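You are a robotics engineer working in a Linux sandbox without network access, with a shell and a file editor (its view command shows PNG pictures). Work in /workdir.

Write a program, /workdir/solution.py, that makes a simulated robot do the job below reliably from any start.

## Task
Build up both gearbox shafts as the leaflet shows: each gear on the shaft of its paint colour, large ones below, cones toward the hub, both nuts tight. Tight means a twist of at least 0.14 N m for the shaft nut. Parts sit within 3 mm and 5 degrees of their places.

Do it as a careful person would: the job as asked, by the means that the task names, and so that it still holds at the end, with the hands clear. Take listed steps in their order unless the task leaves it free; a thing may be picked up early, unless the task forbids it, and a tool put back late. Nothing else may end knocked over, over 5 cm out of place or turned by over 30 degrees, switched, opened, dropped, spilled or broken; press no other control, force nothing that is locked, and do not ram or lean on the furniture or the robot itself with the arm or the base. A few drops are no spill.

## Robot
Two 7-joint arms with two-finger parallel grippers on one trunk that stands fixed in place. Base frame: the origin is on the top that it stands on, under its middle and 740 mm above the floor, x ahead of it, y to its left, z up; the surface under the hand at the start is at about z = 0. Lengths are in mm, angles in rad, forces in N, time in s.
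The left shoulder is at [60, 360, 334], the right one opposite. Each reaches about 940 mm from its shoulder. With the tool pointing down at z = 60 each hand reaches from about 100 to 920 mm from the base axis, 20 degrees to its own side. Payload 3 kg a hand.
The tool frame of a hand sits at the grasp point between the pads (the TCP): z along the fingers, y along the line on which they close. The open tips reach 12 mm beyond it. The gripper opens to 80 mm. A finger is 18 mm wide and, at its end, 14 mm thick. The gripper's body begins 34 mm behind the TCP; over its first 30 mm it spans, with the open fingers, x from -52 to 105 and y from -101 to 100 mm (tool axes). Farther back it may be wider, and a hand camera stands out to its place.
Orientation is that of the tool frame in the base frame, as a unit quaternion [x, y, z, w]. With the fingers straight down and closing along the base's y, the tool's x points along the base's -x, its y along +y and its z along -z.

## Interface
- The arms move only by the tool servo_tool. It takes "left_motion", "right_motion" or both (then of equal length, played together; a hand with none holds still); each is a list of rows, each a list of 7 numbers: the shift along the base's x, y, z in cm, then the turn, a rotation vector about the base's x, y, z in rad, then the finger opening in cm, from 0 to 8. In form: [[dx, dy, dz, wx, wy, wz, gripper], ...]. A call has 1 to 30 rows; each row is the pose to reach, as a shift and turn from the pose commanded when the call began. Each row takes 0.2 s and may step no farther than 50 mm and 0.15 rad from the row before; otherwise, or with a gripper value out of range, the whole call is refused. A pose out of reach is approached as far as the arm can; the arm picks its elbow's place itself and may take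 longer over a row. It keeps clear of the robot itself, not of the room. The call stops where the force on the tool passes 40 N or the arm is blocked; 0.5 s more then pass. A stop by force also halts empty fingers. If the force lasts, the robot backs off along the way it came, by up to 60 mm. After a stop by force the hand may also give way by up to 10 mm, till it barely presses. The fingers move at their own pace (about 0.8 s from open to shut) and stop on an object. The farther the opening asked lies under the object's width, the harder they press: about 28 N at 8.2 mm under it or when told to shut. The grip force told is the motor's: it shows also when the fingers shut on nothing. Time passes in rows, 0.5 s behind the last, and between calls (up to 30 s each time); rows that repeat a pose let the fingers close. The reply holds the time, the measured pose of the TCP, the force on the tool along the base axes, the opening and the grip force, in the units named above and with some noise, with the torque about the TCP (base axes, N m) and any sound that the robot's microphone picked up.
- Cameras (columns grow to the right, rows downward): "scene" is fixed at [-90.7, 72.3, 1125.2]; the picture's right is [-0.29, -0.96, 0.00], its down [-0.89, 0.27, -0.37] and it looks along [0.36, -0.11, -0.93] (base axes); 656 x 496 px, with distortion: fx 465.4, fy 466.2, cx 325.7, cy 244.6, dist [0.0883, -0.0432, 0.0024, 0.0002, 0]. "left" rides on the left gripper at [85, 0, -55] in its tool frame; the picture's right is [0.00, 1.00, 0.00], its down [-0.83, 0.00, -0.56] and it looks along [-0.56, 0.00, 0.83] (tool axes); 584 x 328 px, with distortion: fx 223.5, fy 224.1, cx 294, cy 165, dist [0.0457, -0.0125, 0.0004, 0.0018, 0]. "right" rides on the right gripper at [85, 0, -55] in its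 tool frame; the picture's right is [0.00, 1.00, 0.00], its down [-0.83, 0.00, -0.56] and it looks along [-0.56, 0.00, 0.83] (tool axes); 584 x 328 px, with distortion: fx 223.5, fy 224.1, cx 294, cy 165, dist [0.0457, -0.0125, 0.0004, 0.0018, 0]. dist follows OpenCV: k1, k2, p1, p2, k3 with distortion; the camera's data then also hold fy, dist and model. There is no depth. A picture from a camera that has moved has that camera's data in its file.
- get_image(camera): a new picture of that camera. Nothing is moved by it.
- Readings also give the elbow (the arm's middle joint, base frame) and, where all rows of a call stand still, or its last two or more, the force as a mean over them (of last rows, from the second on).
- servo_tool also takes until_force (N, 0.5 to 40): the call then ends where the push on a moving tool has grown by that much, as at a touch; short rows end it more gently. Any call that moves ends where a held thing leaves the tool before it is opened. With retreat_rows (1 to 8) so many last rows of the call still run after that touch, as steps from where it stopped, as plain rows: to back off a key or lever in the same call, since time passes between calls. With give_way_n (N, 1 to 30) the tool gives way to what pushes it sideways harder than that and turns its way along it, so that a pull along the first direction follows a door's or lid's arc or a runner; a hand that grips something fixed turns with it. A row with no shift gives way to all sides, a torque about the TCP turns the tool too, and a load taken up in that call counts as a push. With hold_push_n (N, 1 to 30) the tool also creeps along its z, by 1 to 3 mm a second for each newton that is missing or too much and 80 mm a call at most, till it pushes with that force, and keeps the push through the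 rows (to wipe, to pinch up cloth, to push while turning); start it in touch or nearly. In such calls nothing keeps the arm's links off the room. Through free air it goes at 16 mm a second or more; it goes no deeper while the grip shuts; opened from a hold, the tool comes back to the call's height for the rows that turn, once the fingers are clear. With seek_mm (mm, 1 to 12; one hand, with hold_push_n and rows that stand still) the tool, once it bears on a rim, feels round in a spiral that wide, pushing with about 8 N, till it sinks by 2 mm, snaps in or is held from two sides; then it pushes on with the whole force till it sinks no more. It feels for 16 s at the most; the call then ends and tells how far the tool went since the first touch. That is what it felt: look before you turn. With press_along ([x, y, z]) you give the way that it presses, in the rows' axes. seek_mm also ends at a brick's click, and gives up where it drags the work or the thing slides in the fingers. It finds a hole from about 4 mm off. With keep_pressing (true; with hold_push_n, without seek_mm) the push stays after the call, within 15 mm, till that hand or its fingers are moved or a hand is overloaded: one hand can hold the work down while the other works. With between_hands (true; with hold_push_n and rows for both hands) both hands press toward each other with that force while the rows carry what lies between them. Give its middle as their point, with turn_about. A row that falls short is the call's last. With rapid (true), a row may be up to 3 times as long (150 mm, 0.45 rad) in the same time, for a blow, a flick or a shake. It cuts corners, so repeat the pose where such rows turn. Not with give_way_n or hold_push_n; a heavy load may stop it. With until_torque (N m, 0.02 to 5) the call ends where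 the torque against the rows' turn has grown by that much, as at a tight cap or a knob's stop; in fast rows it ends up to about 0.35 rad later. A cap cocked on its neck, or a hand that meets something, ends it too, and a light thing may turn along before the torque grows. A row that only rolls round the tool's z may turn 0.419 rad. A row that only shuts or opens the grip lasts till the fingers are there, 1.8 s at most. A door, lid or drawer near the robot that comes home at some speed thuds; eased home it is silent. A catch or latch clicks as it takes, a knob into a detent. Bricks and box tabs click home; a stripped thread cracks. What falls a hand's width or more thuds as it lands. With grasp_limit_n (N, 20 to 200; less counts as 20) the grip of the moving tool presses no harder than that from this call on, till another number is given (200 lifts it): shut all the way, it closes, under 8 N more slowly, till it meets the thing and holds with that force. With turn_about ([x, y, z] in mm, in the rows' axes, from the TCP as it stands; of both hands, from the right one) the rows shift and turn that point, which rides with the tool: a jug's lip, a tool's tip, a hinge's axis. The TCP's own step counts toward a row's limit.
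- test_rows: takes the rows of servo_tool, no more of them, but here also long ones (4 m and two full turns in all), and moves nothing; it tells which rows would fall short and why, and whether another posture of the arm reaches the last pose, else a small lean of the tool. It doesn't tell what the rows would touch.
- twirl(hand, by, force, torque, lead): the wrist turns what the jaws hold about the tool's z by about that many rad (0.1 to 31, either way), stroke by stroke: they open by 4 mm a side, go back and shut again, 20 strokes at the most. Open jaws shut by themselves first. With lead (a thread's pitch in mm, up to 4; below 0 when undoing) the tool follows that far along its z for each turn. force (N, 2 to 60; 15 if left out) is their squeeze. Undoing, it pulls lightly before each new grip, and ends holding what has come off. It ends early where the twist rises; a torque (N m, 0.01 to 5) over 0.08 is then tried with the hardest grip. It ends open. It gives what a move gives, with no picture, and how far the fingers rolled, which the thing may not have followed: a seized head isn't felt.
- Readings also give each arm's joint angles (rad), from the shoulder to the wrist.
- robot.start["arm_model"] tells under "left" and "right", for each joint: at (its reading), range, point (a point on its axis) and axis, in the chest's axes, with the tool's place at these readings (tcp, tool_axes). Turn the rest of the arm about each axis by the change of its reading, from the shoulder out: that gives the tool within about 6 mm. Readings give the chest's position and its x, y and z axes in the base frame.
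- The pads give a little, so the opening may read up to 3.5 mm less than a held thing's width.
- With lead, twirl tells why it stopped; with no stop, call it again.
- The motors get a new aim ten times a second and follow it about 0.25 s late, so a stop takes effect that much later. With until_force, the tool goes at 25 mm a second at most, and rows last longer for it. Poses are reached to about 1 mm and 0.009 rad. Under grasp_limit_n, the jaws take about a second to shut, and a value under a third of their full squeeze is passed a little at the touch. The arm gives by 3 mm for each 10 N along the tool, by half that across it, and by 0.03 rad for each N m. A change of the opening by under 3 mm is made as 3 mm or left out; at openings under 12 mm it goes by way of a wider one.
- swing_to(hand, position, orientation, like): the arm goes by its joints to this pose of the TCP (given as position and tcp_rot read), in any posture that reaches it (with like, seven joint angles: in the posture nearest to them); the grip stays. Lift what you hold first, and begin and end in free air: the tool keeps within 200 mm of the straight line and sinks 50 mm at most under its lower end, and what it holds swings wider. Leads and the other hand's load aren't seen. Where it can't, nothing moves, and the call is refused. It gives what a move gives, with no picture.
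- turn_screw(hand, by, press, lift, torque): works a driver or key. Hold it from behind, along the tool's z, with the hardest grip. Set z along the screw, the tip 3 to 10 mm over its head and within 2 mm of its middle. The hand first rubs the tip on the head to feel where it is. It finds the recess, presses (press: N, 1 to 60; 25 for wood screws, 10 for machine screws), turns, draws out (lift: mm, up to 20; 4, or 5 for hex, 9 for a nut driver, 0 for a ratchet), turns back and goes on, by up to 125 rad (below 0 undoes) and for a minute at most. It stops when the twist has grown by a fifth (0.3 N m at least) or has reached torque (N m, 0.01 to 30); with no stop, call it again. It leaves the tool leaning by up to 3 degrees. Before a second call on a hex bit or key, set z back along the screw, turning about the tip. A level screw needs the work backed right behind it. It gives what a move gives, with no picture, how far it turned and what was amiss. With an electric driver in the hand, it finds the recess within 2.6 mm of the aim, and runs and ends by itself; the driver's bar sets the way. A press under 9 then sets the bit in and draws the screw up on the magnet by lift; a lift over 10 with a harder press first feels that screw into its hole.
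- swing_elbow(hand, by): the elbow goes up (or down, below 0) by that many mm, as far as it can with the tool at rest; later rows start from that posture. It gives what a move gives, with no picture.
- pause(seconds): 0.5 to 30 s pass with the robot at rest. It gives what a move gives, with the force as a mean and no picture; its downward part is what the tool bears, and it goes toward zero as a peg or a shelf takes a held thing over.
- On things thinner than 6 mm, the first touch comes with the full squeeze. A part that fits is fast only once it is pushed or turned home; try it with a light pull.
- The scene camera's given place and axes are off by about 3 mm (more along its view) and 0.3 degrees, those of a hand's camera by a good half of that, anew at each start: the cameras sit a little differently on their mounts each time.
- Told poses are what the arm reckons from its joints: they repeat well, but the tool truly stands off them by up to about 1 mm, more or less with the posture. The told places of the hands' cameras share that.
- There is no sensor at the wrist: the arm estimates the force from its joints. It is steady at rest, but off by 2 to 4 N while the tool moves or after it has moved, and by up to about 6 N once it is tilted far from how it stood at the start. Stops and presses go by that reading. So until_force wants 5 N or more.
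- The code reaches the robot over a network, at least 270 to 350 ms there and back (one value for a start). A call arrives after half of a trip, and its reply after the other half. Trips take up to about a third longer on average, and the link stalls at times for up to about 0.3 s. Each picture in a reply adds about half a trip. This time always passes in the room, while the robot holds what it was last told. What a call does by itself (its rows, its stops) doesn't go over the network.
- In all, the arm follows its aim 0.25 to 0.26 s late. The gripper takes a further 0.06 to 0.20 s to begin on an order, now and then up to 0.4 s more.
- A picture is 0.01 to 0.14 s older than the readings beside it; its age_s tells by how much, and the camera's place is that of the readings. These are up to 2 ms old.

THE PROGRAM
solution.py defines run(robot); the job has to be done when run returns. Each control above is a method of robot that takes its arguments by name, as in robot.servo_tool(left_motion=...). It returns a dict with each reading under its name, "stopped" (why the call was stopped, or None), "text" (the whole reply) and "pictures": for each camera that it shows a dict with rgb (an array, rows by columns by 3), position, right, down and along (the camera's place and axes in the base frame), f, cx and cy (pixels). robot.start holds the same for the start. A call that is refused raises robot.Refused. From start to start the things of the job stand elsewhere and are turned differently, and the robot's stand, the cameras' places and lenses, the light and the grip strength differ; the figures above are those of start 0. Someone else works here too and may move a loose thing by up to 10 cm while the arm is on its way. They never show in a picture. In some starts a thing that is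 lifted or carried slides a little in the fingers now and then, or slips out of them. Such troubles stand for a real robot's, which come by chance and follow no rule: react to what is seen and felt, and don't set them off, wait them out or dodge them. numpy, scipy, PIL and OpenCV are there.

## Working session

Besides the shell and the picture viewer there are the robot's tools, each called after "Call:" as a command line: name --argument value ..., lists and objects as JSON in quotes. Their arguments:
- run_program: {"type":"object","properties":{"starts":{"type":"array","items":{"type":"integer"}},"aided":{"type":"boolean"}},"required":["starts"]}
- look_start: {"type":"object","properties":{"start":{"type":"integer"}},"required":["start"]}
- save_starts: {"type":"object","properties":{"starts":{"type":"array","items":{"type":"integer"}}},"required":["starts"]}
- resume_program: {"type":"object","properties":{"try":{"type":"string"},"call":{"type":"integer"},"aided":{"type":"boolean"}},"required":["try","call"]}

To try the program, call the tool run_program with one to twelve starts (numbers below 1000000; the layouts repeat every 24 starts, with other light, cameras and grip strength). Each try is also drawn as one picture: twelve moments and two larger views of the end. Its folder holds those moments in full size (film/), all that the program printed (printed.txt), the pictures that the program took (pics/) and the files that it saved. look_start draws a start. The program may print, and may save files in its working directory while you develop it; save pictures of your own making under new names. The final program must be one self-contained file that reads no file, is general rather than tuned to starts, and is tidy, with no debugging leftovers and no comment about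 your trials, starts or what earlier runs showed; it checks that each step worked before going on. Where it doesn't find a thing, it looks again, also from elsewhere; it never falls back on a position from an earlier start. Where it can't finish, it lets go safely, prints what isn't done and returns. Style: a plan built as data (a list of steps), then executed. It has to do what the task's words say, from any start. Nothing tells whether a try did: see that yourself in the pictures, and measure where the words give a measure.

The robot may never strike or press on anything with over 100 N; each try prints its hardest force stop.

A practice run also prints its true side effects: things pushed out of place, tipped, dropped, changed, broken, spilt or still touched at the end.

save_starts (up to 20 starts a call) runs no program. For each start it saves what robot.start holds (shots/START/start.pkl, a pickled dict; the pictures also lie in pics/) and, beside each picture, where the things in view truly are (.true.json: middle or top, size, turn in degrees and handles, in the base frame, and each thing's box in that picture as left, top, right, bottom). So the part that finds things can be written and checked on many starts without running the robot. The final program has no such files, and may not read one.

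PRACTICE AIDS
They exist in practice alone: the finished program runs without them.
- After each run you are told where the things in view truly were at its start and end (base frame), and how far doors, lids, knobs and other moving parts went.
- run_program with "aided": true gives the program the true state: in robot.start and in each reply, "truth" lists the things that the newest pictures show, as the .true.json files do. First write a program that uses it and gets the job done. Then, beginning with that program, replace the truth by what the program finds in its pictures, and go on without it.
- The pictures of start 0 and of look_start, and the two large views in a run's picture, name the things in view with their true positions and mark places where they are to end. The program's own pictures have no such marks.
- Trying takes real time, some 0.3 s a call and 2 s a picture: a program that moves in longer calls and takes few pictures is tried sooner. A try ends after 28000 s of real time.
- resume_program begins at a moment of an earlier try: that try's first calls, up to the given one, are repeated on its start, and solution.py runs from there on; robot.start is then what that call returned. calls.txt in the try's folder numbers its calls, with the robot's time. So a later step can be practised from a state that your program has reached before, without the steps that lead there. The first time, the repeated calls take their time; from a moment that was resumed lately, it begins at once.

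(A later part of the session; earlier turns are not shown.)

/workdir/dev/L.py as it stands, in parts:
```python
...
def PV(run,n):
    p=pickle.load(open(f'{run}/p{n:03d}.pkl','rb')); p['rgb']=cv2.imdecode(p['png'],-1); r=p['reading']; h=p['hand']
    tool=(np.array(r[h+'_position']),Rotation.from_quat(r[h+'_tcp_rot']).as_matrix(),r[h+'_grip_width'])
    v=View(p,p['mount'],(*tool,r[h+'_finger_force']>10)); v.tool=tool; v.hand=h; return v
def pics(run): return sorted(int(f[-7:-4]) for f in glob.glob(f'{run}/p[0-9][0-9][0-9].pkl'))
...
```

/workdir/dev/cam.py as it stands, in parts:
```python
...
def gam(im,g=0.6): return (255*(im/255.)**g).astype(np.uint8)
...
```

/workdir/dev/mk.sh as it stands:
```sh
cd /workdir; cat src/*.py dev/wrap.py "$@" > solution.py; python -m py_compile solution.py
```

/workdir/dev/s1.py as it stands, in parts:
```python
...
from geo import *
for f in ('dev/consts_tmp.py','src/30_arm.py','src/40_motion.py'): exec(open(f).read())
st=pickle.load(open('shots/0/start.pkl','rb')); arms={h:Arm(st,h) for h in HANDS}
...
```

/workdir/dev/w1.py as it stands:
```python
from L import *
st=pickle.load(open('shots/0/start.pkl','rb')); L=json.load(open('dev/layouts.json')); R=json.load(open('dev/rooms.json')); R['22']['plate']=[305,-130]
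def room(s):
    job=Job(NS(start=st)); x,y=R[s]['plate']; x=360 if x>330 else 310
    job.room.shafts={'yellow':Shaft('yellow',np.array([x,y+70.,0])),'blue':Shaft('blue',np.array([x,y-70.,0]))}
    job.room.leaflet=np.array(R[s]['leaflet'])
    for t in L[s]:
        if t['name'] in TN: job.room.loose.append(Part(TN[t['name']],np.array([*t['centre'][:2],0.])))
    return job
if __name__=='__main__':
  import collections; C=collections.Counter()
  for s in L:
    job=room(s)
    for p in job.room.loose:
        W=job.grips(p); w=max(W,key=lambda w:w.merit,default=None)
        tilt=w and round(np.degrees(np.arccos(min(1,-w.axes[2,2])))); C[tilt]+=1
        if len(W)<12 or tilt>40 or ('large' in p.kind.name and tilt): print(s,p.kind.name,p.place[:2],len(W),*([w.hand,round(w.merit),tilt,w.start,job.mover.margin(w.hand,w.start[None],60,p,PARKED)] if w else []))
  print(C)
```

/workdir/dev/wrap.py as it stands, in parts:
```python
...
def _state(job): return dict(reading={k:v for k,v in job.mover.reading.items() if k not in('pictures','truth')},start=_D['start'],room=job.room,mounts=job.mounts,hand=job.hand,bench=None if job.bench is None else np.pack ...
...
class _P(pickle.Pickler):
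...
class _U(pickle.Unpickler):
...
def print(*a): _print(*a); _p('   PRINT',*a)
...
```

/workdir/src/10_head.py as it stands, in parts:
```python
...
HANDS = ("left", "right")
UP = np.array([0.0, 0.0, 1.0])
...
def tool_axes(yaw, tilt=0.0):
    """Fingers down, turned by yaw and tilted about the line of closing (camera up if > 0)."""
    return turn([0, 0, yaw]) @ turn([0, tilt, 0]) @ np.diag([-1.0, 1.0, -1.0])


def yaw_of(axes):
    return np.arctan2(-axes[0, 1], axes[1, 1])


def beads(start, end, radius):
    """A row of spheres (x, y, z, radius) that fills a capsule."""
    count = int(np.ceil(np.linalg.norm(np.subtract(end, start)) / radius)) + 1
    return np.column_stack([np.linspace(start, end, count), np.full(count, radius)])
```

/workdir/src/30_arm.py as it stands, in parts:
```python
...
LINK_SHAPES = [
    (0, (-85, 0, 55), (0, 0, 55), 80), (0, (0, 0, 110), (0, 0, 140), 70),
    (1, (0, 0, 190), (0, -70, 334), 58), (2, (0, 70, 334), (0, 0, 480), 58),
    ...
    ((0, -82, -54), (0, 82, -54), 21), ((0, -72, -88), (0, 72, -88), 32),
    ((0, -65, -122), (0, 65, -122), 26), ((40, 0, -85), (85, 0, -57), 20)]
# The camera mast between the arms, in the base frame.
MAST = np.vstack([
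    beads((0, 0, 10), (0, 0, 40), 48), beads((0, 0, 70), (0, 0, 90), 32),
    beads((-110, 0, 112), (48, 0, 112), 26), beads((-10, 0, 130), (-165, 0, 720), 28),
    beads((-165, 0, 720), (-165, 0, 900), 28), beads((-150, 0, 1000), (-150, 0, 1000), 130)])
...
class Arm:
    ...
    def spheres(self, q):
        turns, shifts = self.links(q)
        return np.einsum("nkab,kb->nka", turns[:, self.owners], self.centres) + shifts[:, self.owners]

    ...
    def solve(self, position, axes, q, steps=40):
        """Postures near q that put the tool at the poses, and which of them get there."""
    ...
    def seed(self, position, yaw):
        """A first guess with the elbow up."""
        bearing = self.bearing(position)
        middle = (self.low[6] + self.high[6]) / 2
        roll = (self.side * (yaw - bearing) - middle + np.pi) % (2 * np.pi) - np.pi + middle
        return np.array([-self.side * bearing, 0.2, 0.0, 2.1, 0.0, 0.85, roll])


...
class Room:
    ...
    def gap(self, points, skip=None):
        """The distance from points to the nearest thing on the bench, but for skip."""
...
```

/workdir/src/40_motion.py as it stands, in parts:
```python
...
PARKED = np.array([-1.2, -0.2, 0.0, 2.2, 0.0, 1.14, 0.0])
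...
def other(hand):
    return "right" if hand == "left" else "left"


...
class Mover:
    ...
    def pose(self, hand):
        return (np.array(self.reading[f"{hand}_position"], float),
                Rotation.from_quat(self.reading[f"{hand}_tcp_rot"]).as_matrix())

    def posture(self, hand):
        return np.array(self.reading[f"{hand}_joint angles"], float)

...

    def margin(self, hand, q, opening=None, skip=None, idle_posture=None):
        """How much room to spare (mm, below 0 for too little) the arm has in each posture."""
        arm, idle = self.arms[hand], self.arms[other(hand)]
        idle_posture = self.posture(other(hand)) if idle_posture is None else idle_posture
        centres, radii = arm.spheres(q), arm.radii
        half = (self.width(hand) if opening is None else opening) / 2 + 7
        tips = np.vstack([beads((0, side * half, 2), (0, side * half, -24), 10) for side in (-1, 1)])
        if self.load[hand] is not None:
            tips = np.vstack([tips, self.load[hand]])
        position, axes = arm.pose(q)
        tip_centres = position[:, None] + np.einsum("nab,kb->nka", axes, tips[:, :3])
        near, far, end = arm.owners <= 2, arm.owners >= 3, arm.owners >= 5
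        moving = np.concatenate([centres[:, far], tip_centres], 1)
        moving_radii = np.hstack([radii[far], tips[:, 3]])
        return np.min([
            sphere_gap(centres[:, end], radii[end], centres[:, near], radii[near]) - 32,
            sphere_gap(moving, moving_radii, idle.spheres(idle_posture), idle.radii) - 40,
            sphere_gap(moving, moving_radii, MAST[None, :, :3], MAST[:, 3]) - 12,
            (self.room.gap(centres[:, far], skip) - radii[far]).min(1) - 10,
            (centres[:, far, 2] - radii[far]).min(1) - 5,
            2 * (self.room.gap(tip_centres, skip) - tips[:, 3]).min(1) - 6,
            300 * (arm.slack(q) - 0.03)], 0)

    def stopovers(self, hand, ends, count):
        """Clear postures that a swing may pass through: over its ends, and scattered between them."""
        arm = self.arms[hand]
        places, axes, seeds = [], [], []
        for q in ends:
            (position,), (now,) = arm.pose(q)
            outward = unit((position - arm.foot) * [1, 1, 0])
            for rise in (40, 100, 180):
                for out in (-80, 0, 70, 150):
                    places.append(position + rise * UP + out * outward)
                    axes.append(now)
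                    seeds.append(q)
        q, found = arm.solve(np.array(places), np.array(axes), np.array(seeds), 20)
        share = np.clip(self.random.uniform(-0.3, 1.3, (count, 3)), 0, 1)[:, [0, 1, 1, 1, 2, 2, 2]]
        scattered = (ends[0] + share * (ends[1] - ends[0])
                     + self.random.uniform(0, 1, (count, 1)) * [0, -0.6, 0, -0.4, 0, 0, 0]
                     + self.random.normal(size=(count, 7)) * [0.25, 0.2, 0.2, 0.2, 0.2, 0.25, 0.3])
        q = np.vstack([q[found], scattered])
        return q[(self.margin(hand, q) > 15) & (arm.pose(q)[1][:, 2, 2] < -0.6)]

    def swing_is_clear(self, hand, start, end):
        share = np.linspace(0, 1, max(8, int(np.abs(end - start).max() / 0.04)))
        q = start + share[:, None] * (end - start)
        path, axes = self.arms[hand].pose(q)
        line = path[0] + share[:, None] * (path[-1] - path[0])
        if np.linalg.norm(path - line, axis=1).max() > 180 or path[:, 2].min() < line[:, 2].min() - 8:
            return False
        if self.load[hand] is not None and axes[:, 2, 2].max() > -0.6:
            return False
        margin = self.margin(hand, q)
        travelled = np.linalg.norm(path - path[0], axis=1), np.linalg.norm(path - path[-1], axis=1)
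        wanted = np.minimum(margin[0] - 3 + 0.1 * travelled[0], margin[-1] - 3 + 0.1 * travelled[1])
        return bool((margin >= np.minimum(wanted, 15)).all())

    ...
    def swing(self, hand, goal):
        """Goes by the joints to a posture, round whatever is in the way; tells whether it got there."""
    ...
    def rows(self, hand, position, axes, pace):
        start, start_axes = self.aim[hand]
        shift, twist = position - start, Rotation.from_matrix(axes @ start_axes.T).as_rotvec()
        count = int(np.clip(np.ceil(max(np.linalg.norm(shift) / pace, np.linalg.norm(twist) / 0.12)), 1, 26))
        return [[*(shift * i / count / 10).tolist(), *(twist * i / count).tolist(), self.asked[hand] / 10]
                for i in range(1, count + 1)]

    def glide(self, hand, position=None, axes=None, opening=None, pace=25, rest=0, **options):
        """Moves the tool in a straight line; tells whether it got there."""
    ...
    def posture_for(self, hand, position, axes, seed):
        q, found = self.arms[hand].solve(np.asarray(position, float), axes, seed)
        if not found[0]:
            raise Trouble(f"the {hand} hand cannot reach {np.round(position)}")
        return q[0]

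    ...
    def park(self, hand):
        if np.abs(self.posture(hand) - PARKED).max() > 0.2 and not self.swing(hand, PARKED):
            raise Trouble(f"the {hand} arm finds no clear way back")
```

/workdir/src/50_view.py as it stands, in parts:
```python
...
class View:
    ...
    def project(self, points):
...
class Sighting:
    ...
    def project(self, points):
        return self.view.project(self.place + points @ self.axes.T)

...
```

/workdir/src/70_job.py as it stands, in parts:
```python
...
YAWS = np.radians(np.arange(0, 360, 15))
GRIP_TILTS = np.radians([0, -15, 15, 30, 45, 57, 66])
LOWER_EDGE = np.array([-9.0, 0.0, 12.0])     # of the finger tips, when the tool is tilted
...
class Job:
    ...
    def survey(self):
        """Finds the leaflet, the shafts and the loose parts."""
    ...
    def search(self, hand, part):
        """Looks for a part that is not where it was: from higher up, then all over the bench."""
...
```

View /workdir/dev/o.png

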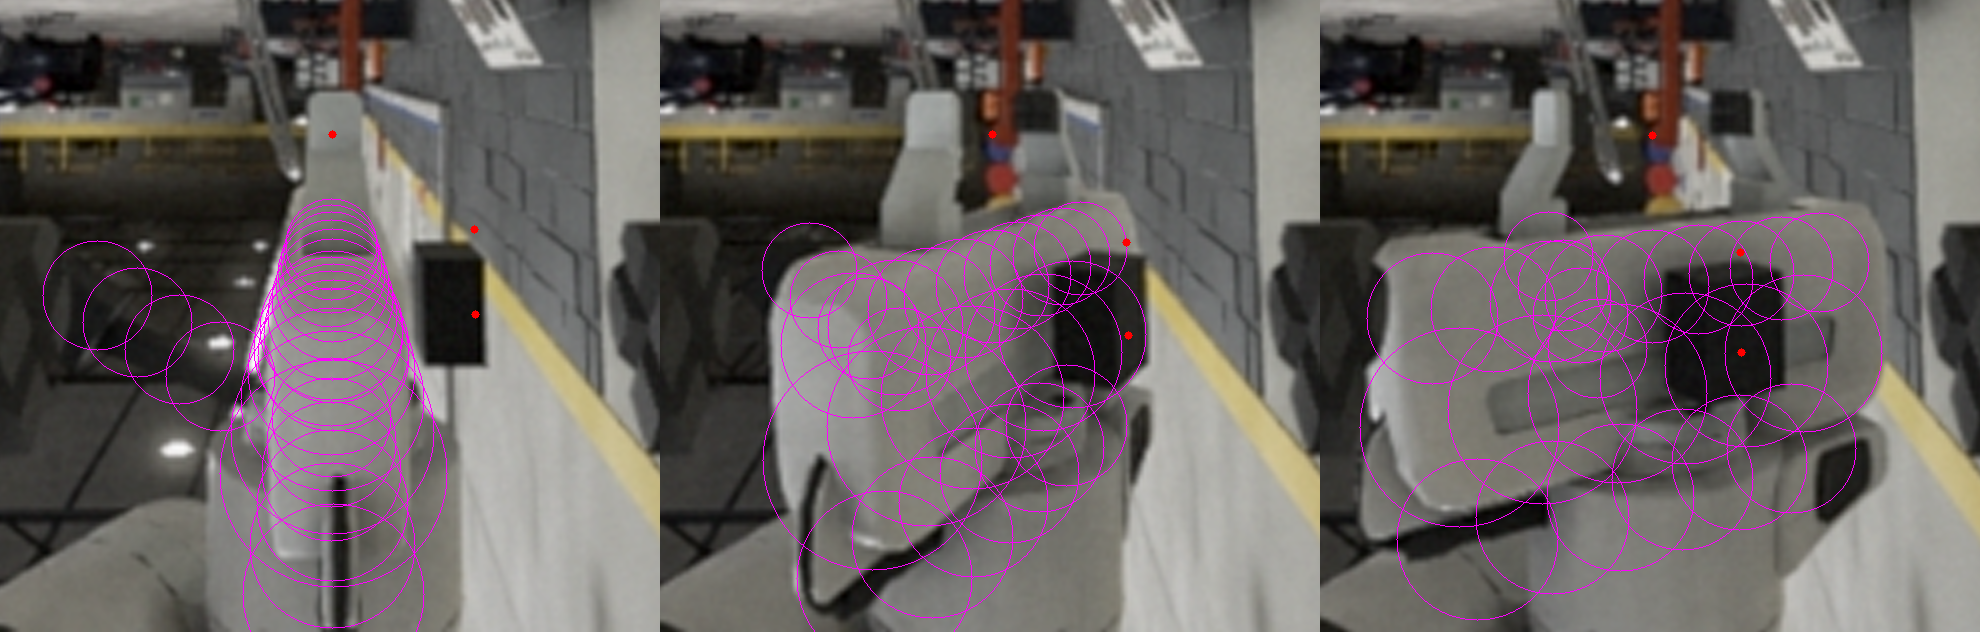

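```bash
cd /workdir && cat > dev/x2.py <<'EOF'
def run(robot):
    S=_U(open('/workdir/runs/032_start98/s160.pkl','rb')).load()
    robot.start={**S['start'],**robot.start}
    job=Job(robot); m=job.mover; h='right'; m.asked[h]=62; job.room.__dict__.update(S['room'].__dict__)
    def probe(c,t):
        R=tool_axes(-0.4,np.radians(t))
        base=np.array([*c,0])-R@LOWER_EDGE
        box=max(0,((R@LOWER_EDGE)[2]-(R@[-52,0,-38])[2])); print('tilt',t,'box below corner',box)
        m.glide(h,base+60*UP,R); m.glide(h,base+(box+4)*UP,R,rest=2,pace=6)
        for dz in np.arange(box+2.5,-4,-1.5):
            m.glide(h,base+dz*UP,R,rest=3,pace=1.5)
            r=m.reading; P,A=m.pose(h)
            print(round(dz,1),(P+A@LOWER_EDGE)[2].round(1),round(np.degrees(np.arccos(-A[2,2])),1),r[h+'_ft_force'][2],r[h+'_wrist_torque'][1],(r['stopped'] or '')[:80])
            if r['stopped'] or r[h+'_ft_force'][2]>8: break
        m.glide(h,base+60*UP,R)
    m.glide(h,m.aim[h][0]+[60,0,40])
    for t in (57,66,50): probe((330,-480),t)
EOF
sh dev/mk.sh dev/x2.py
```

```text
(no output)
```

Call:
resume_program --try "032_start98" --call 164 --aided true

```text
start 98: the program ran to its end; ended at 393 s after 28 calls; force stops 0; side effects: none; picture: runs/035_start98/film.png
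truly, at the start (base frame, mm): ball bearing middle [288.0, 110.0, 7.0], turned 113.0 degrees; large yellow marked gear middle [474.0, 184.0, 14.0], turned 81.0 degrees; brass synchro ring middle [107.0, 177.0, 4.0], turned 26.0 degrees; synchro hub middle [495.0, 51.0, 11.0], turned 92.0 degrees; brass synchro ring middle [174.0, 272.0, 4.0], turned -149.0 degrees; small yellow marked gear middle [498.0, -157.0, 14.0], turned 26.0 degrees; ball bearing middle [217.0, -191.0, 7.0], turned 18.0 degrees; large blue marked gear middle [189.0, -353.0, 14.0], turned 121.0 degrees; brass synchro ring middle [188.0, -32.0, 4.0], turned 53.0 degrees; synchro hub middle [304.0, -339.0, 11.0], turned -159.0 degrees; brass synchro ring middle [174.0, -499.0, 4.0], turned 105.0 degrees; small blue marked gear middle [612.0, 221.0, 14.0], turned -93.0 degrees; shaft nut middle [336.0, 383.0, 7.0], turned 37.0 degrees; shaft nut middle [430.0, -276.0, 7.0], turned -70.0 degrees; leaflet middle [696.0, -101.0, 133.0], turned -89.0 degrees
truly, at the end (base frame, mm): large yellow marked gear middle [360.0, -20.0, 68.0], turned 105.0 degrees; brass synchro ring middle [107.0, 177.0, 4.0], turned 26.0 degrees; synchro hub middle [495.0, 51.0, 11.0], turned 92.0 degrees; brass synchro ring middle [174.0, 272.0, 4.0], turned -149.0 degrees; small yellow marked gear middle [498.0, -157.0, 14.0], turned 26.0 degrees; ball bearing middle [360.0, -160.0, 47.0], turned 90.0 degrees; large blue marked gear middle [189.0, -353.0, 14.0], turned 121.0 degrees; brass synchro ring middle [188.0, -32.0, 4.0], turned 53.0 degrees; synchro hub middle [304.0, -339.0, 11.0], turned -159.0 degrees; brass synchro ring middle [174.0, -499.0, 4.0], turned 105.0 degrees; small blue marked gear middle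 [612.0, 221.0, 14.0], turned -93.0 degrees; shaft nut middle [336.0, 383.0, 7.0], turned 37.0 degrees; shaft nut middle [430.0, -276.0, 7.0], turned -70.0 degrees; camshaft bearing cap middle [280.0, 875.0, 9.0], turned -90.0 degrees; camshaft bearing cap middle [280.0, 935.0, 9.0], turned -90.0 degrees; camshaft middle [420.0, 849.0, 36.0], turned -90.0 degrees
tilt 57 box below corner 8.830882670901875
11.3 12.1 57.2 3.8 -0.05 
9.8 10.5 57.2 3.1 0.1 
8.3 8.9 57.2 2.2 0.23 
6.8 7.1 57.2 2.0 0.22 
5.3 5.6 57.2 2.7 0.19 
3.8 5.0 56.9 5.8 -0.02 
2.3 4.6 56.5 9.2 -0.23 
tilt 66 box below corner 18.945622524841824
21.4 22.2 65.8 2.1 0.01 
19.9 20.6 65.8 2.6 0.07 
18.4 18.6 65.8 2.6 0.01 
16.9 17.6 65.8 2.1 0.08 
15.4 15.9 65.8 3.9 -0.02 
13.9 15.8 65.7 9.4 -0.26 
tilt 50 box below corner 0.8005305697890908
3.3 3.8 50.1 1.6 0.19 
1.8 2.2 50.1 1.6 0.18 
0.3 0.9 50.1 1.9 0.26 
-1.2 0.3 50.2 4.7 0.27 
-2.7 0.2 50.3 9.6 0.31
```

```bash
cd /workdir && python - <<'EOF'
import re
p='src/30_arm.py'; s=open(p).read()
s=s.replace('''# The camera mast between''','''# Small spheres on the outer face of the box that sits on the hand, opposite the camera.
HAND_BOX = np.array([(-49, y, z, 3) for y in (-18, 0, 18) for z in (-46, -60, -75)], float)
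# The camera mast between''')
open(p,'w').write(s)
p='src/40_motion.py'; s=open(p).read()
s=s.replace('''        tips = np.vstack([beads((0, side * half, 2), (0, side * half, -24), 10) for side in (-1, 1)])
''','''        tips = np.vstack([HAND_BOX, *(beads((0, side * half, 2), (0, side * half, -24), 10) for side in (-1, 1))])
''')
s=s.replace('''            2 * (self.room.gap(tip_centres''','''            5 * (tip_centres[:, :len(HAND_BOX), 2] - HAND_BOX[:, 3]).min(1),
            2 * (self.room.gap(tip_centres''')
s=s.replace('''(arm.pose(q)[1][:, 2, 2] < -0.6)]''','''(arm.pose(q)[1][:, 2, 2] < -0.4)]''')
s=s.replace('''axes[:, 2, 2].max() > -0.6:''','''axes[:, 2, 2].max() > -0.3:''')
open(p,'w').write(s)
p='src/70_job.py'; s=open(p).read()
s=s.replace("[0, -15, 15, 30, 45, 57, 66]","[0, -15, 15, 30, 42, 52, 57, 62]")
open(p,'w').write(s)
EOF
sed -i 's/if len(W)<12 or tilt>40 or (.large. in p.kind.name and tilt)/if len(W)<12 or tilt>45/' dev/w1.py; python dev/w1.py | cut -c1-200
```

```text
0 synchro ring [ 142. -260.] 6 right -17 52 [ 0.86  0.16 -0.03  2.85  0.05  1.04 -0.  ] [29.79]
0 small blue gear [155. 248.] 31 left 1 52 [ 0.92  0.14  0.04  2.81 -0.09  1.1  -0.01] [49.1]
1 bearing [258. 352.] 19 left 1 52 [-0.23  0.18 -0.19  2.79  0.61  1.06  0.06] [59.57]
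2 synchro ring [174. 272.] 16 left -6 52 [ 0.62  0.18 -0.03  2.8   0.07  1.06  0.  ] [43.97]
2 large blue gear [ 189. -353.] 13 right -17 57 [-0.12  0.17 -0.14  2.82  0.26  1.14  0.  ] [39.56]
3 synchro ring [ 172. -448.] 10 right -6 52 [-0.7   0.18 -0.03  2.81  0.06  1.05  0.  ] [42.45]
4 small blue gear [103. 222.] 15 left 8 57 [ 1.2   0.21 -0.05  2.75  0.1   1.17  0.01] [34.9]
5 shaft nut [280.  24.] 8 left 9 0 [ 0.99  0.18 -0.    2.72  0.    0.22  0.99] [23.77]
6 bearing [184. 286.] 8 left -10 52 [ 0.4   0.16 -0.13  2.83  0.27  1.05  0.01] [14.88]
7 large yellow gear [161. 509.] 39 left 13 52 [-1.    0.19 -0.01  2.7   0.04  1.15  0.01] [74.18]
8 synchro hub [ 154. -243.] 28 right 6 52 [ 0.86  0.17 -0.02  2.79  0.05  1.09  0.  ] [51.27]
8 small blue gear [149. 517.] 40 left 13 52 [-1.05  0.19  0.    2.7  -0.    1.15 -0.  ] [82.19]
8 synchro ring [95.  0.] 0
9 bearing [ 126. -242.] 6 right -10 52 [ 1.06  0.16 -0.    2.83  0.01  1.05  0.  ] [36.18]
14 synchro ring [189. 297.] 5 left -15 52 [ 0.6   0.17  0.15  2.84 -0.3   1.04 -0.  ] [8.09]
15 synchro hub [ 161. -258.] 14 right -2 52 [ 0.86  0.15  0.06  2.82 -0.12  1.07 -0.01] [35.23]
17 synchro ring [ 202. -348.] 6 right -11 52 [-0.07  0.17 -0.15  2.85  0.31  1.04  0.  ] [39.26]
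19 synchro ring [167. 278.] 0
20 synchro ring [180. 355.] 0
21 synchro ring [ 182. -420.] 7 right -9 52 [-0.47  0.17 -0.02  2.83  0.03  1.04  0.  ] [36.23]
22 small yellow gear [ 213. -405.] 34 right 12 52 [-0.28  0.16  0.    2.76 -0.01  1.12 -0.  ] [61.69]
23 synchro ring [211. 340.] 21 left -6 52 [ 0.17  0.19  0.03  2.78 -0.07  1.07 -0.  ] [52.19]
Counter({0: 224, 15: 42, 30: 24, 42: 20, 52: 16, None: 3, 57: 2})
```

```bash
cd /workdir && cat > dev/w4.py <<'EOF'
from w1 import *
import inspect
src=open('src/40_motion.py').read(); i=src.index('    def margin'); j=src.index('    def stopovers')
import textwrap
exec(textwrap.dedent(src[i:j]).replace('def margin','def terms').replace('return np.min([','return np.array([').replace('0.03)], 0)','0.03)]).T'))
for s,xy in (('8',(95,0)),('19',(167,278)),('20',(180,355)),('14',(189,297)),('0',(142,-260))):
    job=room(s); p=min(job.room.loose,key=lambda p:np.linalg.norm(p.place[:2]-xy)); print(s,p.place,[ (q.kind.name[-6:],q.place[:2]) for q in job.room.loose if 0<np.linalg.norm(q.place-p.place)<170])
    for hand in HANDS:
        arm=job.mover.arms[hand]; out=[]
        for tilt in np.radians([-45,-30,-15,0,15,30,42,48,52]):
            side=1 if tilt>=0 else -1
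            AX=np.array([tool_axes(y,tilt) for y in np.radians(np.arange(0,360,7.5))]); P=np.array([p.place+1.5*UP-a@(LOWER_EDGE*[side,1,1]) for a in AX])
            q,f=arm.solve(P,AX,[arm.seed(x,yaw_of(a)) for x,a in zip(P,AX)])
            f&=(np.abs(q[:, 4]) < 1.6) & (q[:, 5] > 0.4 * np.abs(q[:, 4]) - 0.1)
            if not f.any(): continue
            T=terms(job.mover,hand,q[f],63,p,PARKED); k=T.min(1).argmax()
            out.append((T[k].min(),round(np.degrees(tilt)),round(np.degrees(yaw_of(AX[f][k]))),T[k].round(),q[f][k]))
        for o in sorted(out,key=lambda o:-o[0])[:2]: print('   ',hand,*o[1:])
EOF
cd dev && sed -i "s#open('shots#open('/workdir/shots#; s#open('dev/#open('/workdir/dev/#g" w1.py && cd .. && python dev/w4.py
```

```text
8 [95.  0.  0.] [('o ring', array([260.,  40.])), ('earing', array([153.,  92.]))]
    left -30 -173 [ 94. 150.  -3.  20.  -2. 389.  83. 115.] [ 1.18  0.36  0.2   2.63  1.17  0.49 -2.78]
    left 52 -75 [150.  38. -11.  54.  23.  13.  97. 264.] [1.42 0.64 0.   2.13 0.1  1.28 0.05]
    right -30 172 [ 95. 150.  -3.  18.  -2. 389.  73. 115.] [ 1.18  0.36  0.2   2.62  1.17  0.49 -2.78]
    right 52 75 [150.  38. -11.  15.  23.  13.  -9. 264.] [1.43 0.64 0.   2.13 0.1  1.28 0.05]
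19 [167. 278.   0.] [('earing', array([132., 169.]))]
    left 48 -83 [  5. 321. 101.   3.  26.  38.  18.  24.] [ 0.76  0.31  0.16  2.93 -0.61  0.78  0.13]
    left 52 -83 [  9. 310.  92.   1.  23.  13.  12.  38.] [ 0.8   0.36  0.15  2.88 -0.57  0.86  0.12]
    right -30 128 [166. -10. 112.  -2.  -2. 389.  84. 212.] [ 0.96  0.82  0.47  1.95  0.65  0.16 -1.61]
    right 48 7 [199. -11. 134.  -8.  26.  38.   4. 199.] [1.1  1.03 0.15 1.36 0.61 1.27 0.73]
20 [180. 355.   0.] []
    left 52 -45 [ -4. 465. 218.   8.  23.  13. 137.  29.] [ 0.17  0.35  0.16  2.91 -0.55  0.83  0.14]
    left 48 45 [ -9. 535. 310.  61.  26.  38. 218.  13.] [-0.05  0.31 -0.19  2.96  0.66  0.77 -0.17]
    right 52 -30 [196. -13. 164.  33.  23.  13. 159. 189.] [0.95 1.07 0.39 1.45 0.87 0.78 0.99]
    right 48 -38 [192. -19. 170.  31.  26.  38. 159. 199.] [0.93 1.03 0.45 1.54 0.85 0.58 1.07]
14 [189. 297.   0.] [('o ring', array([281., 307.]))]
    left 48 -68 [ 13. 363. 156.  13.  26.  38.  39.  32.] [ 0.57  0.32  0.13  2.9  -0.55  0.79  0.1 ]
    left 52 -68 [ 19. 359. 153.  10.  23.  13.  38.  46.] [ 0.61  0.36  0.12  2.85 -0.51  0.87  0.09]
    right 48 -45 [176.   3. 164.  -5.  26.  38.  46. 228.] [0.77 0.94 0.58 1.81 1.03 0.39 0.91]
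    right 42 7 [202.  -5. 128.  27.  31.  74.   8. 192.] [1.12 1.06 0.14 1.28 0.54 1.24 0.78]
0 [ 142. -260.    0.] [('ro hub', array([ 296., -249.]))]
    left 52 30 [171.  -4. 104.  18.  23.  13.  63. 254.] [0.87 0.85 0.44 1.88 1.09 0.66 0.72]
    left 48 15 [179. -10. 149.  31.  26.  38.  52. 252.] [1.01 0.86 0.29 1.76 0.87 0.86 0.78]
    right 52 7 [  5. 361. 166.  21.  23.  13.  51.  35.] [ 0.74  0.35 -0.15  2.89  0.55  0.85 -0.12]
    right 48 7 [ -1. 357. 163.  29.  26.  38.  57.  21.] [ 0.79  0.31 -0.16  2.94  0.59  0.78 -0.13]
```

```bash
cd /workdir && cat dev/w3.py; cat > dev/x2.py <<'EOF'
def run(robot):
    job=Job(robot); m=job.mover; _D['start']={k:v for k,v in robot.start.items() if k not in('pictures','truth')}
    job.survey(); _P(open(f"s{_D['n']:03d}.pkl",'wb')).dump({**_state(job),'step':1}); print('saved',_D['n'])
    h='left'; arm=m.arms[h]; R=tool_axes(0,np.radians(52)); P=np.array([290,355,90.])
    m.glide(h,opening=63); print(m.swing(h,m.posture_for(h,P,R,arm.seed(P,0))))
    for yaw in (0,20):
        R=tool_axes(np.radians(yaw),np.radians(52)); t=np.array([160,355,1.5])-R@LOWER_EDGE
        r=m.robot.test_rows(left_motion=m.rows(h,t,R,6)); print(yaw,{k:v for k,v in r.items() if 'left' not in k and 'right' not in k and k not in ('truth','pictures')})
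EOF
sh dev/mk.sh dev/x2.py
```

```text
from L import *
import re
st=pickle.load(open('shots/74/start.pkl','rb'))
job=Job(NS(start=st)); m=job.mover
out=[]
for f in sorted(glob.glob(sys.argv[1]+'/log.txt')):
  for l in open(f):
    if '!!' in l:
        h=l.split()[2]; a,b=[np.array(x.split(),float) for x in re.findall(r'\[([^\]]*)\]',l)[-2:]]
        arm=m.arms[h]; sh=np.linspace(0,1,40); q=a+sh[:,None]*(b-a); p,R=arm.pose(q); tilt=np.degrees(np.arccos(np.minimum(1,-R[:,2,2])))
        c=arm.spheres(q); end,near=arm.owners>=5,arm.owners<=2
        g=sphere_gap(c[:,end],arm.radii[end],c[:,near],arm.radii[near])
        line=p[0]+sh[:,None]*(p[-1]-p[0])
        out.append(f"{f[-10:-8]} {h[0]} {p[0].round()} {p[-1].round()} tilt {tilt[0]:.0f} {tilt.max():.0f} {tilt[-1]:.0f} gap {g[0]:.0f} {g.min():.0f} {g[-1]:.0f} dev {np.linalg.norm(p-line,axis=1).max():.0f} sink {min(p[0,2],p[-1,2])-p[:,2].min():.0f} q5 {a[4]} {b[4]}")
print('\n'.join(out[:45]+out[45::6]))
```

Call:
run_program --starts '[92]' --aided true

```text
start 92: the program ran to its end; ended at 65 s after 28 calls; force stops 0; side effects: none; picture: runs/036_start92/film.png
truly, at the start (base frame, mm): ball bearing middle [216.0, 179.0, 7.0], turned 140.0 degrees; large yellow marked gear middle [484.0, 344.0, 14.0], turned -5.0 degrees; brass synchro ring middle [180.0, 355.0, 4.0], turned 106.0 degrees; synchro hub middle [480.0, 227.0, 11.0], turned 155.0 degrees; brass synchro ring middle [381.0, 349.0, 4.0], turned 107.0 degrees; small yellow marked gear middle [549.0, -171.0, 14.0], turned -32.0 degrees; ball bearing middle [396.0, -139.0, 7.0], turned 26.0 degrees; large blue marked gear middle [475.0, -334.0, 14.0], turned 167.0 degrees; brass synchro ring middle [223.0, -4.0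, 4.0], turned 151.0 degrees; synchro hub middle [318.0, -297.0, 11.0], turned -100.0 degrees; brass synchro ring middle [299.0, -87.0, 4.0], turned -145.0 degrees; small blue marked gear middle [338.0, 536.0, 14.0], turned -97.0 degrees; shaft nut middle [443.0, 20.0, 7.0], turned 157.0 degrees; shaft nut middle [476.0, 117.0, 7.0], turned -113.0 degrees; leaflet middle [684.0, 194.0, 133.0], turned -84.0 degrees
truly, at the end (base frame, mm): ball bearing middle [216.0, 179.0, 7.0], turned 140.0 degrees; large yellow marked gear middle [484.0, 344.0, 14.0], turned -5.0 degrees; brass synchro ring middle [180.0, 355.0, 4.0], turned 106.0 degrees; synchro hub middle [480.0, 227.0, 11.0], turned 155.0 degrees; brass synchro ring middle [381.0, 349.0, 4.0], turned 107.0 degrees; small yellow marked gear middle [549.0, -171.0, 14.0], turned -32.0 degrees; ball bearing middle [396.0, -139.0, 7.0], turned 26.0 degrees; large blue marked gear middle [475.0, -334.0, 14.0], turned 167.0 degrees; brass synchro ring middle [223.0, -4.0, 4.0], turned 151.0 degrees; synchro hub middle [318.0, -297.0, 11.0], turned -100.0 degrees; brass synchro ring middle [299.0, -87.0, 4.0], turned -145.0 degrees; small blue marked gear middle [338.0, 536.0, 14.0], turned -97.0 degrees; shaft nut middle [443.0, 20.0, 7.0], turned 157.0 degrees; shaft nut middle [476.0, 117.0, 7.0], turned -113.0 degrees; leaflet middle [684.0, 194.0, 133.0], turned -84.0 degrees
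saved 24
True
0 {'stopped': None, 'text': "left hand would fall short: row 23, 24, 25 (row 23: the arm would meet the robot's body; short by 9.0 mm and 0.0 rad; no clear posture reaches the last pose from here; it does with the tool turned by [-0.122, 0.192, 0.14] rad about the base axes)"}
20 {'stopped': None, 'text': "left hand would fall short: row 22, 23, 24, 25 (row 22: the arm would meet the robot's body; short by 6.0 mm and 0.017 rad; no clear posture reaches the last pose from here; it does with the tool turned by [-0.087, 0.244, 0.0] rad about the base axes)"}
```

```bash
cd /workdir && cat > dev/x2.py <<'EOF'
import re
def run(robot):
    S=_U(open('/workdir/runs/036_start92/s024.pkl','rb')).load()
    robot.start={**S['start'],**S['reading'],**robot.start}
    job=Job(robot); m=job.mover; job.room.__dict__.update(S['room'].__dict__); job.room.loose=[]
    def pair(h,q):
        arm=m.arms[h]; idle=m.arms[other(h)]; c=arm.spheres(q)[0]; out=[]
        for name,sel,C,Rr,O in (('own',arm.owners>=5,c[arm.owners<=2],arm.radii[arm.owners<=2],arm.owners[arm.owners<=2]),('idle',arm.owners>=3,idle.spheres(m.posture(other(h)))[0],idle.radii,idle.owners),('mast',arm.owners>=3,MAST[:,:3],MAST[:,3],np.arange(len(MAST)))):
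            d=np.linalg.norm(c[sel][:,None]-C,axis=-1)-arm.radii[sel][:,None]-Rr; i,j=np.unravel_index(d.argmin(),d.shape)
            out.append((round(d.min()),name,int(arm.owners[sel][i]),int(arm.radii[sel][i]),int(O[j])))
        return min(out)
    def scan(h,centre,direction,r0,yaws,tilts):
        arm=m.arms[h]; u=np.array([np.cos(direction),np.sin(direction),0])
        for tilt in tilts:
          for yaw in yaws:
            R=tool_axes(direction+np.radians(yaw)+(np.pi if tilt<0 else 0),np.radians(tilt)); at=lambda r:centre+r*u+1.5*UP-R@(LOWER_EDGE*[np.sign(tilt+.1),1,1])
            P=at(r0+30)+70*UP; q,f=arm.solve(P,R,arm.seed(P,yaw_of(R)))
            if not f[0] or not m.swing(h,q[0]): print(h,tilt,yaw,'no start'); continue
            p0,R0=m.aim[h]; tw=Rotation.from_matrix(R@R0.T).as_rotvec().tolist(); rs=r0-2.5*np.arange(28)
            r=robot.test_rows(**{h+'_motion':[[*((at(x)-p0)/10).tolist(),*tw,6.3] for x in rs]})['text']
            k=re.search(r'row (\d+): ([^;]*);',r); n=int(k[1])-1 if k else 28
            qq=m.posture(h)
            for x in rs[:max(n,1)]: qq=arm.solve(at(x),R,qq,3)[0][0]
            print(h[0],tilt,yaw,'last ok',rs[n-1] if n else None,k[2][-18:] if k else '',pair(h,qq),qq)
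    L=np.array([60,360,0.])
    m.glide('left',opening=63); m.glide('right',opening=63)
    scan('left',L,0,160,(0,25,45),(52,45))
    m.park('left')
    scan('right',L,0,160,(0,-25),(52,30,-25))
    scan('right',np.zeros(3),0,140,(0,30,60),(52,30)); scan('right',np.zeros(3),0,140,(0,),(0,-15,-25))
EOF
sh dev/mk.sh dev/x2.py
```

```text
(no output)
```

Call:
resume_program --try "036_start92" --call 24 --aided true

```text
start 92: the program ran to its end; ended at 103 s after 50 calls; force stops 0; side effects: none; picture: runs/037_start92/film.png
truly, at the start (base frame, mm): ball bearing middle [216.0, 179.0, 7.0], turned 140.0 degrees; large yellow marked gear middle [484.0, 344.0, 14.0], turned -5.0 degrees; brass synchro ring middle [180.0, 355.0, 4.0], turned 106.0 degrees; synchro hub middle [480.0, 227.0, 11.0], turned 155.0 degrees; brass synchro ring middle [381.0, 349.0, 4.0], turned 107.0 degrees; small yellow marked gear middle [549.0, -171.0, 14.0], turned -32.0 degrees; ball bearing middle [396.0, -139.0, 7.0], turned 26.0 degrees; large blue marked gear middle [475.0, -334.0, 14.0], turned 167.0 degrees; brass synchro ring middle [223.0, -4.0, 4.0], turned 151.0 degrees; synchro hub middle [318.0, -297.0, 11.0], turned -100.0 degrees; brass synchro ring middle [299.0, -87.0, 4.0], turned -145.0 degrees; small blue marked gear middle [338.0, 536.0, 14.0], turned -97.0 degrees; shaft nut middle [443.0, 20.0, 7.0], turned 157.0 degrees; shaft nut middle [476.0, 117.0, 7.0], turned -113.0 degrees; leaflet middle [684.0, 194.0, 133.0], turned -84.0 degrees
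truly, at the end (base frame, mm): ball bearing middle [216.0, 179.0, 7.0], turned 140.0 degrees; large yellow marked gear middle [484.0, 344.0, 14.0], turned -5.0 degrees; brass synchro ring middle [180.0, 355.0, 4.0], turned 106.0 degrees; synchro hub middle [480.0, 227.0, 11.0], turned 155.0 degrees; brass synchro ring middle [381.0, 349.0, 4.0], turned 107.0 degrees; small yellow marked gear middle [549.0, -171.0, 14.0], turned -32.0 degrees; ball bearing middle [396.0, -139.0, 7.0], turned 26.0 degrees; large blue marked gear middle [475.0, -334.0, 14.0], turned 167.0 degrees; brass synchro ring middle [223.0, -4.0, 4.0], turned 151.0 degrees; small blue marked gear middle [338.0, 536.0, 14.0], turned -97.0 degrees; shaft nut middle [443.0, 20.0, 7.0], turned 157.0 degrees; shaft nut middle [476.0, 117.0, 7.0], turned -113.0 degrees
l 52 0 last ok 115.0 t the robot's body (22, 'own', 7, 20, 0) [ 0.01  0.35 -0.01  2.9   0.    0.8  -0.  ]
l 52 25 last ok 120.0 t the robot's body (27, 'own', 7, 20, 0) [-0.11  0.35 -0.07  2.89  0.31  0.82 -0.07]
l 52 45 last ok 120.0 t the robot's body (28, 'own', 7, 20, 0) [-0.19  0.35 -0.13  2.92  0.56  0.82 -0.13]
l 45 0 last ok 130.0 t the robot's body (22, 'own', 7, 20, 0) [ 0.    0.28 -0.    2.95  0.    0.7  -0.  ]
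l 45 25 last ok 132.5 t the robot's body (27, 'own', 7, 20, 0) [-0.09  0.28 -0.05  2.95  0.34  0.71 -0.06]
l 45 45 last ok 130.0 t the robot's body (28, 'own', 7, 20, 0) [-0.16  0.28 -0.1   2.97  0.62  0.71 -0.12]
right 52 0 no start
r 52 -25 last ok 120.0 t the robot's body (27, 'idle', 7, 20, 0) [1.02 1.09 0.31 1.35 0.86 0.9  0.98]
right 30 0 no start
right 30 -25 no start
right -25 0 no start
right -25 -25 no start
r 52 0 last ok 72.5  (-24, 'mast', 7, 20, 11) [1.04 0.49 0.17 2.5  1.04 0.91 0.23]
r 52 30 last ok 72.5  (-24, 'mast', 7, 20, 11) [1.17 0.56 0.1  2.32 0.59 1.09 0.24]
r 52 60 last ok 82.5 t the robot's body (-13, 'mast', 7, 20, 11) [1.25 0.62 0.12 2.17 0.2  1.23 0.18]
r 30 0 last ok 75.0 t the robot's body (-42, 'mast', 7, 20, 11) [1.19 0.36 0.23 2.62 1.08 0.5  0.37]
r 30 30 last ok 72.5  (-31, 'mast', 7, 20, 11) [1.21 0.39 0.2  2.56 0.57 0.63 0.35]
r 30 60 last ok 92.5 t the robot's body (-7, 'mast', 7, 20, 11) [1.3  0.42 0.11 2.47 0.2  0.76 0.19]
r 0 0 last ok None t the robot's body (-13, 'mast', 7, 20, 1) [ 1.41  0.35 -0.01  2.76  0.1   0.03  1.3 ]
r -15 0 last ok 75.0 t the robot's body (-32, 'mast', 5, 54, 16) [ 1.19  0.36  0.37  2.7   0.87  0.18 -2.47]
r -25 0 last ok 72.5  (4, 'mast', 7, 32, 11) [ 1.13  0.36  0.35  2.65  1.02  0.37 -2.68]
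```

```bash
cd /workdir && python - <<'EOF'
p='src/30_arm.py'; s=open(p).read()
s=s.replace("(0, (-85, 0, 55), (0, 0, 55), 80), (0, (0, 0, 110), (0, 0, 140), 70),","(0, (-85, 0, 55), (0, 0, 55), 72), (0, (0, 0, 110), (0, 0, 140), 61),")
s=s.replace("((40, 0, -85), (85, 0, -57), 20)]","((40, 0, -85), (85, 0, -57), 18), ((85, -8, -57), (85, 8, -57), 20)]")
open(p,'w').write(s)
p='src/40_motion.py'; s=open(p).read()
s=s.replace("idle.radii) - 40","idle.radii) - 36")
open(p,'w').write(s)
p='src/70_job.py'; s=open(p).read()
s=s.replace("[0, -15, 15, 30, 42, 52, 57, 62]","[0, -12, -24, 15, 30, 42, 52, 58]")
open(p,'w').write(s)
EOF
python dev/w1.py | cut -c1-200
```

```text
0 synchro ring [ 142. -260.] 9 right -10 52 [ 0.86  0.16 -0.03  2.85  0.05  1.04 -0.  ] [38.34]
0 small blue gear [155. 248.] 31 left 3 52 [ 0.7   0.12 -0.14  2.84  0.29  1.08  0.03] [48.94]
1 bearing [258. 352.] 22 left 1 52 [-0.23  0.18 -0.19  2.79  0.61  1.06  0.06] [64.08]
2 synchro ring [174. 272.] 24 left -6 52 [ 0.62  0.18 -0.03  2.8   0.07  1.06  0.  ] [52.25]
2 large blue gear [ 189. -353.] 9 right -15 52 [-0.1   0.09 -0.16  2.89  0.26  1.07  0.02] [32.87]
3 synchro ring [ 172. -448.] 14 right -6 52 [-0.7   0.18 -0.03  2.81  0.06  1.05  0.  ] [50.82]
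4 small blue gear [103. 222.] 15 left 10 58 [ 1.19  0.22 -0.04  2.73  0.1   1.19  0.01] [33.81]
5 shaft nut [280.  24.] 8 left 9 0 [ 0.99  0.18 -0.    2.72  0.    0.22  0.99] [23.77]
6 bearing [184. 286.] 14 left -10 52 [ 0.4   0.16 -0.13  2.83  0.27  1.05  0.01] [14.88]
7 large yellow gear [161. 509.] 30 left 13 52 [-1.    0.19 -0.01  2.7   0.04  1.15  0.01] [74.18]
8 synchro hub [ 154. -243.] 38 right 10 52 [ 0.86  0.17 -0.02  2.79  0.05  1.09  0.  ] [59.71]
8 small blue gear [149. 517.] 31 left 13 52 [-1.05  0.19  0.    2.7  -0.    1.15 -0.  ] [84.66]
8 synchro ring [95.  0.] 0
9 bearing [ 126. -242.] 8 right -1 52 [ 1.06  0.16 -0.    2.83  0.01  1.05  0.  ] [45.29]
14 synchro ring [189. 297.] 11 left -15 52 [ 0.65  0.15  0.23  2.88 -0.44  1.03  0.01] [24.26]
15 synchro hub [ 161. -258.] 28 right 2 52 [ 0.93  0.14  0.12  2.84 -0.25  1.06 -0.01] [48.25]
17 synchro ring [ 202. -348.] 14 right -11 52 [-0.07  0.17 -0.15  2.85  0.31  1.04  0.  ] [44.42]
19 synchro ring [167. 278.] 1 left -24 52 [ 0.84  0.14  0.28  2.91 -0.47  1.02  0.02] [20.93]
20 synchro ring [180. 355.] 5 left -17 52 [ 0.03  0.15 -0.01  2.87  0.02  1.02 -0.  ] [29.79]
21 synchro ring [ 182. -420.] 8 right -7 52 [-0.47  0.17 -0.02  2.83  0.03  1.04  0.  ] [44.97]
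22 small yellow gear [ 213. -405.] 27 right 12 52 [-0.28  0.16  0.    2.76 -0.01  1.12 -0.  ] [69.59]
Counter({0: 224, 15: 30, 30: 23, 42: 19, 52: 18, 12: 15, 58: 1, None: 1})
```

```bash
cd /workdir && sed -i "s/for s,xy in .*/for s,xy in (('8',(95,0)),):/; s/\[-45,-30,-15,0,15,30,42,48,52\]/[-28,-24,-12,0,15,30,42,52]/; s/\[:2\]: print('   '/[:4]: print('   '/" dev/w4.py && python dev/w4.py && cat > dev/h5.py <<'EOF'
from L import *
run='runs/032_start80'; ims=[]
for n in pics(run)[:12]:
    v=PV(run,n); u=v.project(np.array([20,0,60.]))
    if not(20<u[0]<564 and 20<u[1]<310): continue
    k=4; im=cv2.resize(gam(v.rgb.astype(np.uint8)[:,:,::-1].copy(),0.6),None,fx=k,fy=k,interpolation=cv2.INTER_CUBIC)
    for b in MAST[:16]:
        w=b[:3]; uu=v.project(w); d=(w-v.centre)@v.axes[:,2]
        cv2.circle(im,tuple(((uu+.5)*k).astype(int).tolist()),int(k*b[3]*224/d),(255,0,255),1)
    im=np.pad(im,((330,330),(330,330),(0,0))); u=(u*k).astype(int); ims.append(im[u[1]:u[1]+660,u[0]:u[0]+660]); print(n,v.centre)
cv2.imwrite('dev/o.png',np.hstack(ims[:3]))
EOF
python dev/h5.py
```

```text
8 [95.  0.  0.] [('o ring', array([260.,  40.])), ('earing', array([153.,  92.]))]
    left -28 -173 [ 93. 161.  -5.  20.   2. 385.  85. 112.] [ 1.18  0.36  0.21  2.63  1.17  0.45 -2.76]
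    left -24 -173 [ 91. 160. -10.  25.   9. 375.  90. 108.] [ 1.19  0.35  0.25  2.65  1.14  0.37 -2.7 ]
    left 52 0 [113. 161. -13.   4.  23.  13.  59. 161.] [1.08 0.49 0.08 2.47 1.01 0.96 0.22]
    left 30 -68 [115. 111. -15.  49.  37. 144.  81. 165.] [1.41 0.42 0.02 2.46 0.17 0.78 0.1 ]
    right -28 -173 [ 97. 151.  -5.  20.   2. 385.  85. 120.] [ 1.23  0.36  0.15  2.61  0.91  0.53 -2.77]
    right -24 172 [ 92. 159. -10.  21.   9. 375.  77. 108.] [ 1.19  0.35  0.25  2.65  1.14  0.37 -2.7 ]
    right 52 0 [114. 161. -13.   4.  23.  13.  59. 161.] [1.08 0.49 0.08 2.47 1.01 0.96 0.22]
    right 30 68 [115. 104. -15.  44.  37. 144.  39. 165.] [1.42 0.42 0.02 2.46 0.17 0.78 0.1 ]
10 [327.5 336.6 446.6]
14 [205.1 108.7 443. ]
20 [ 329.7 -336.   447.7]
24 [ 205.9 -107.   444.2]
```

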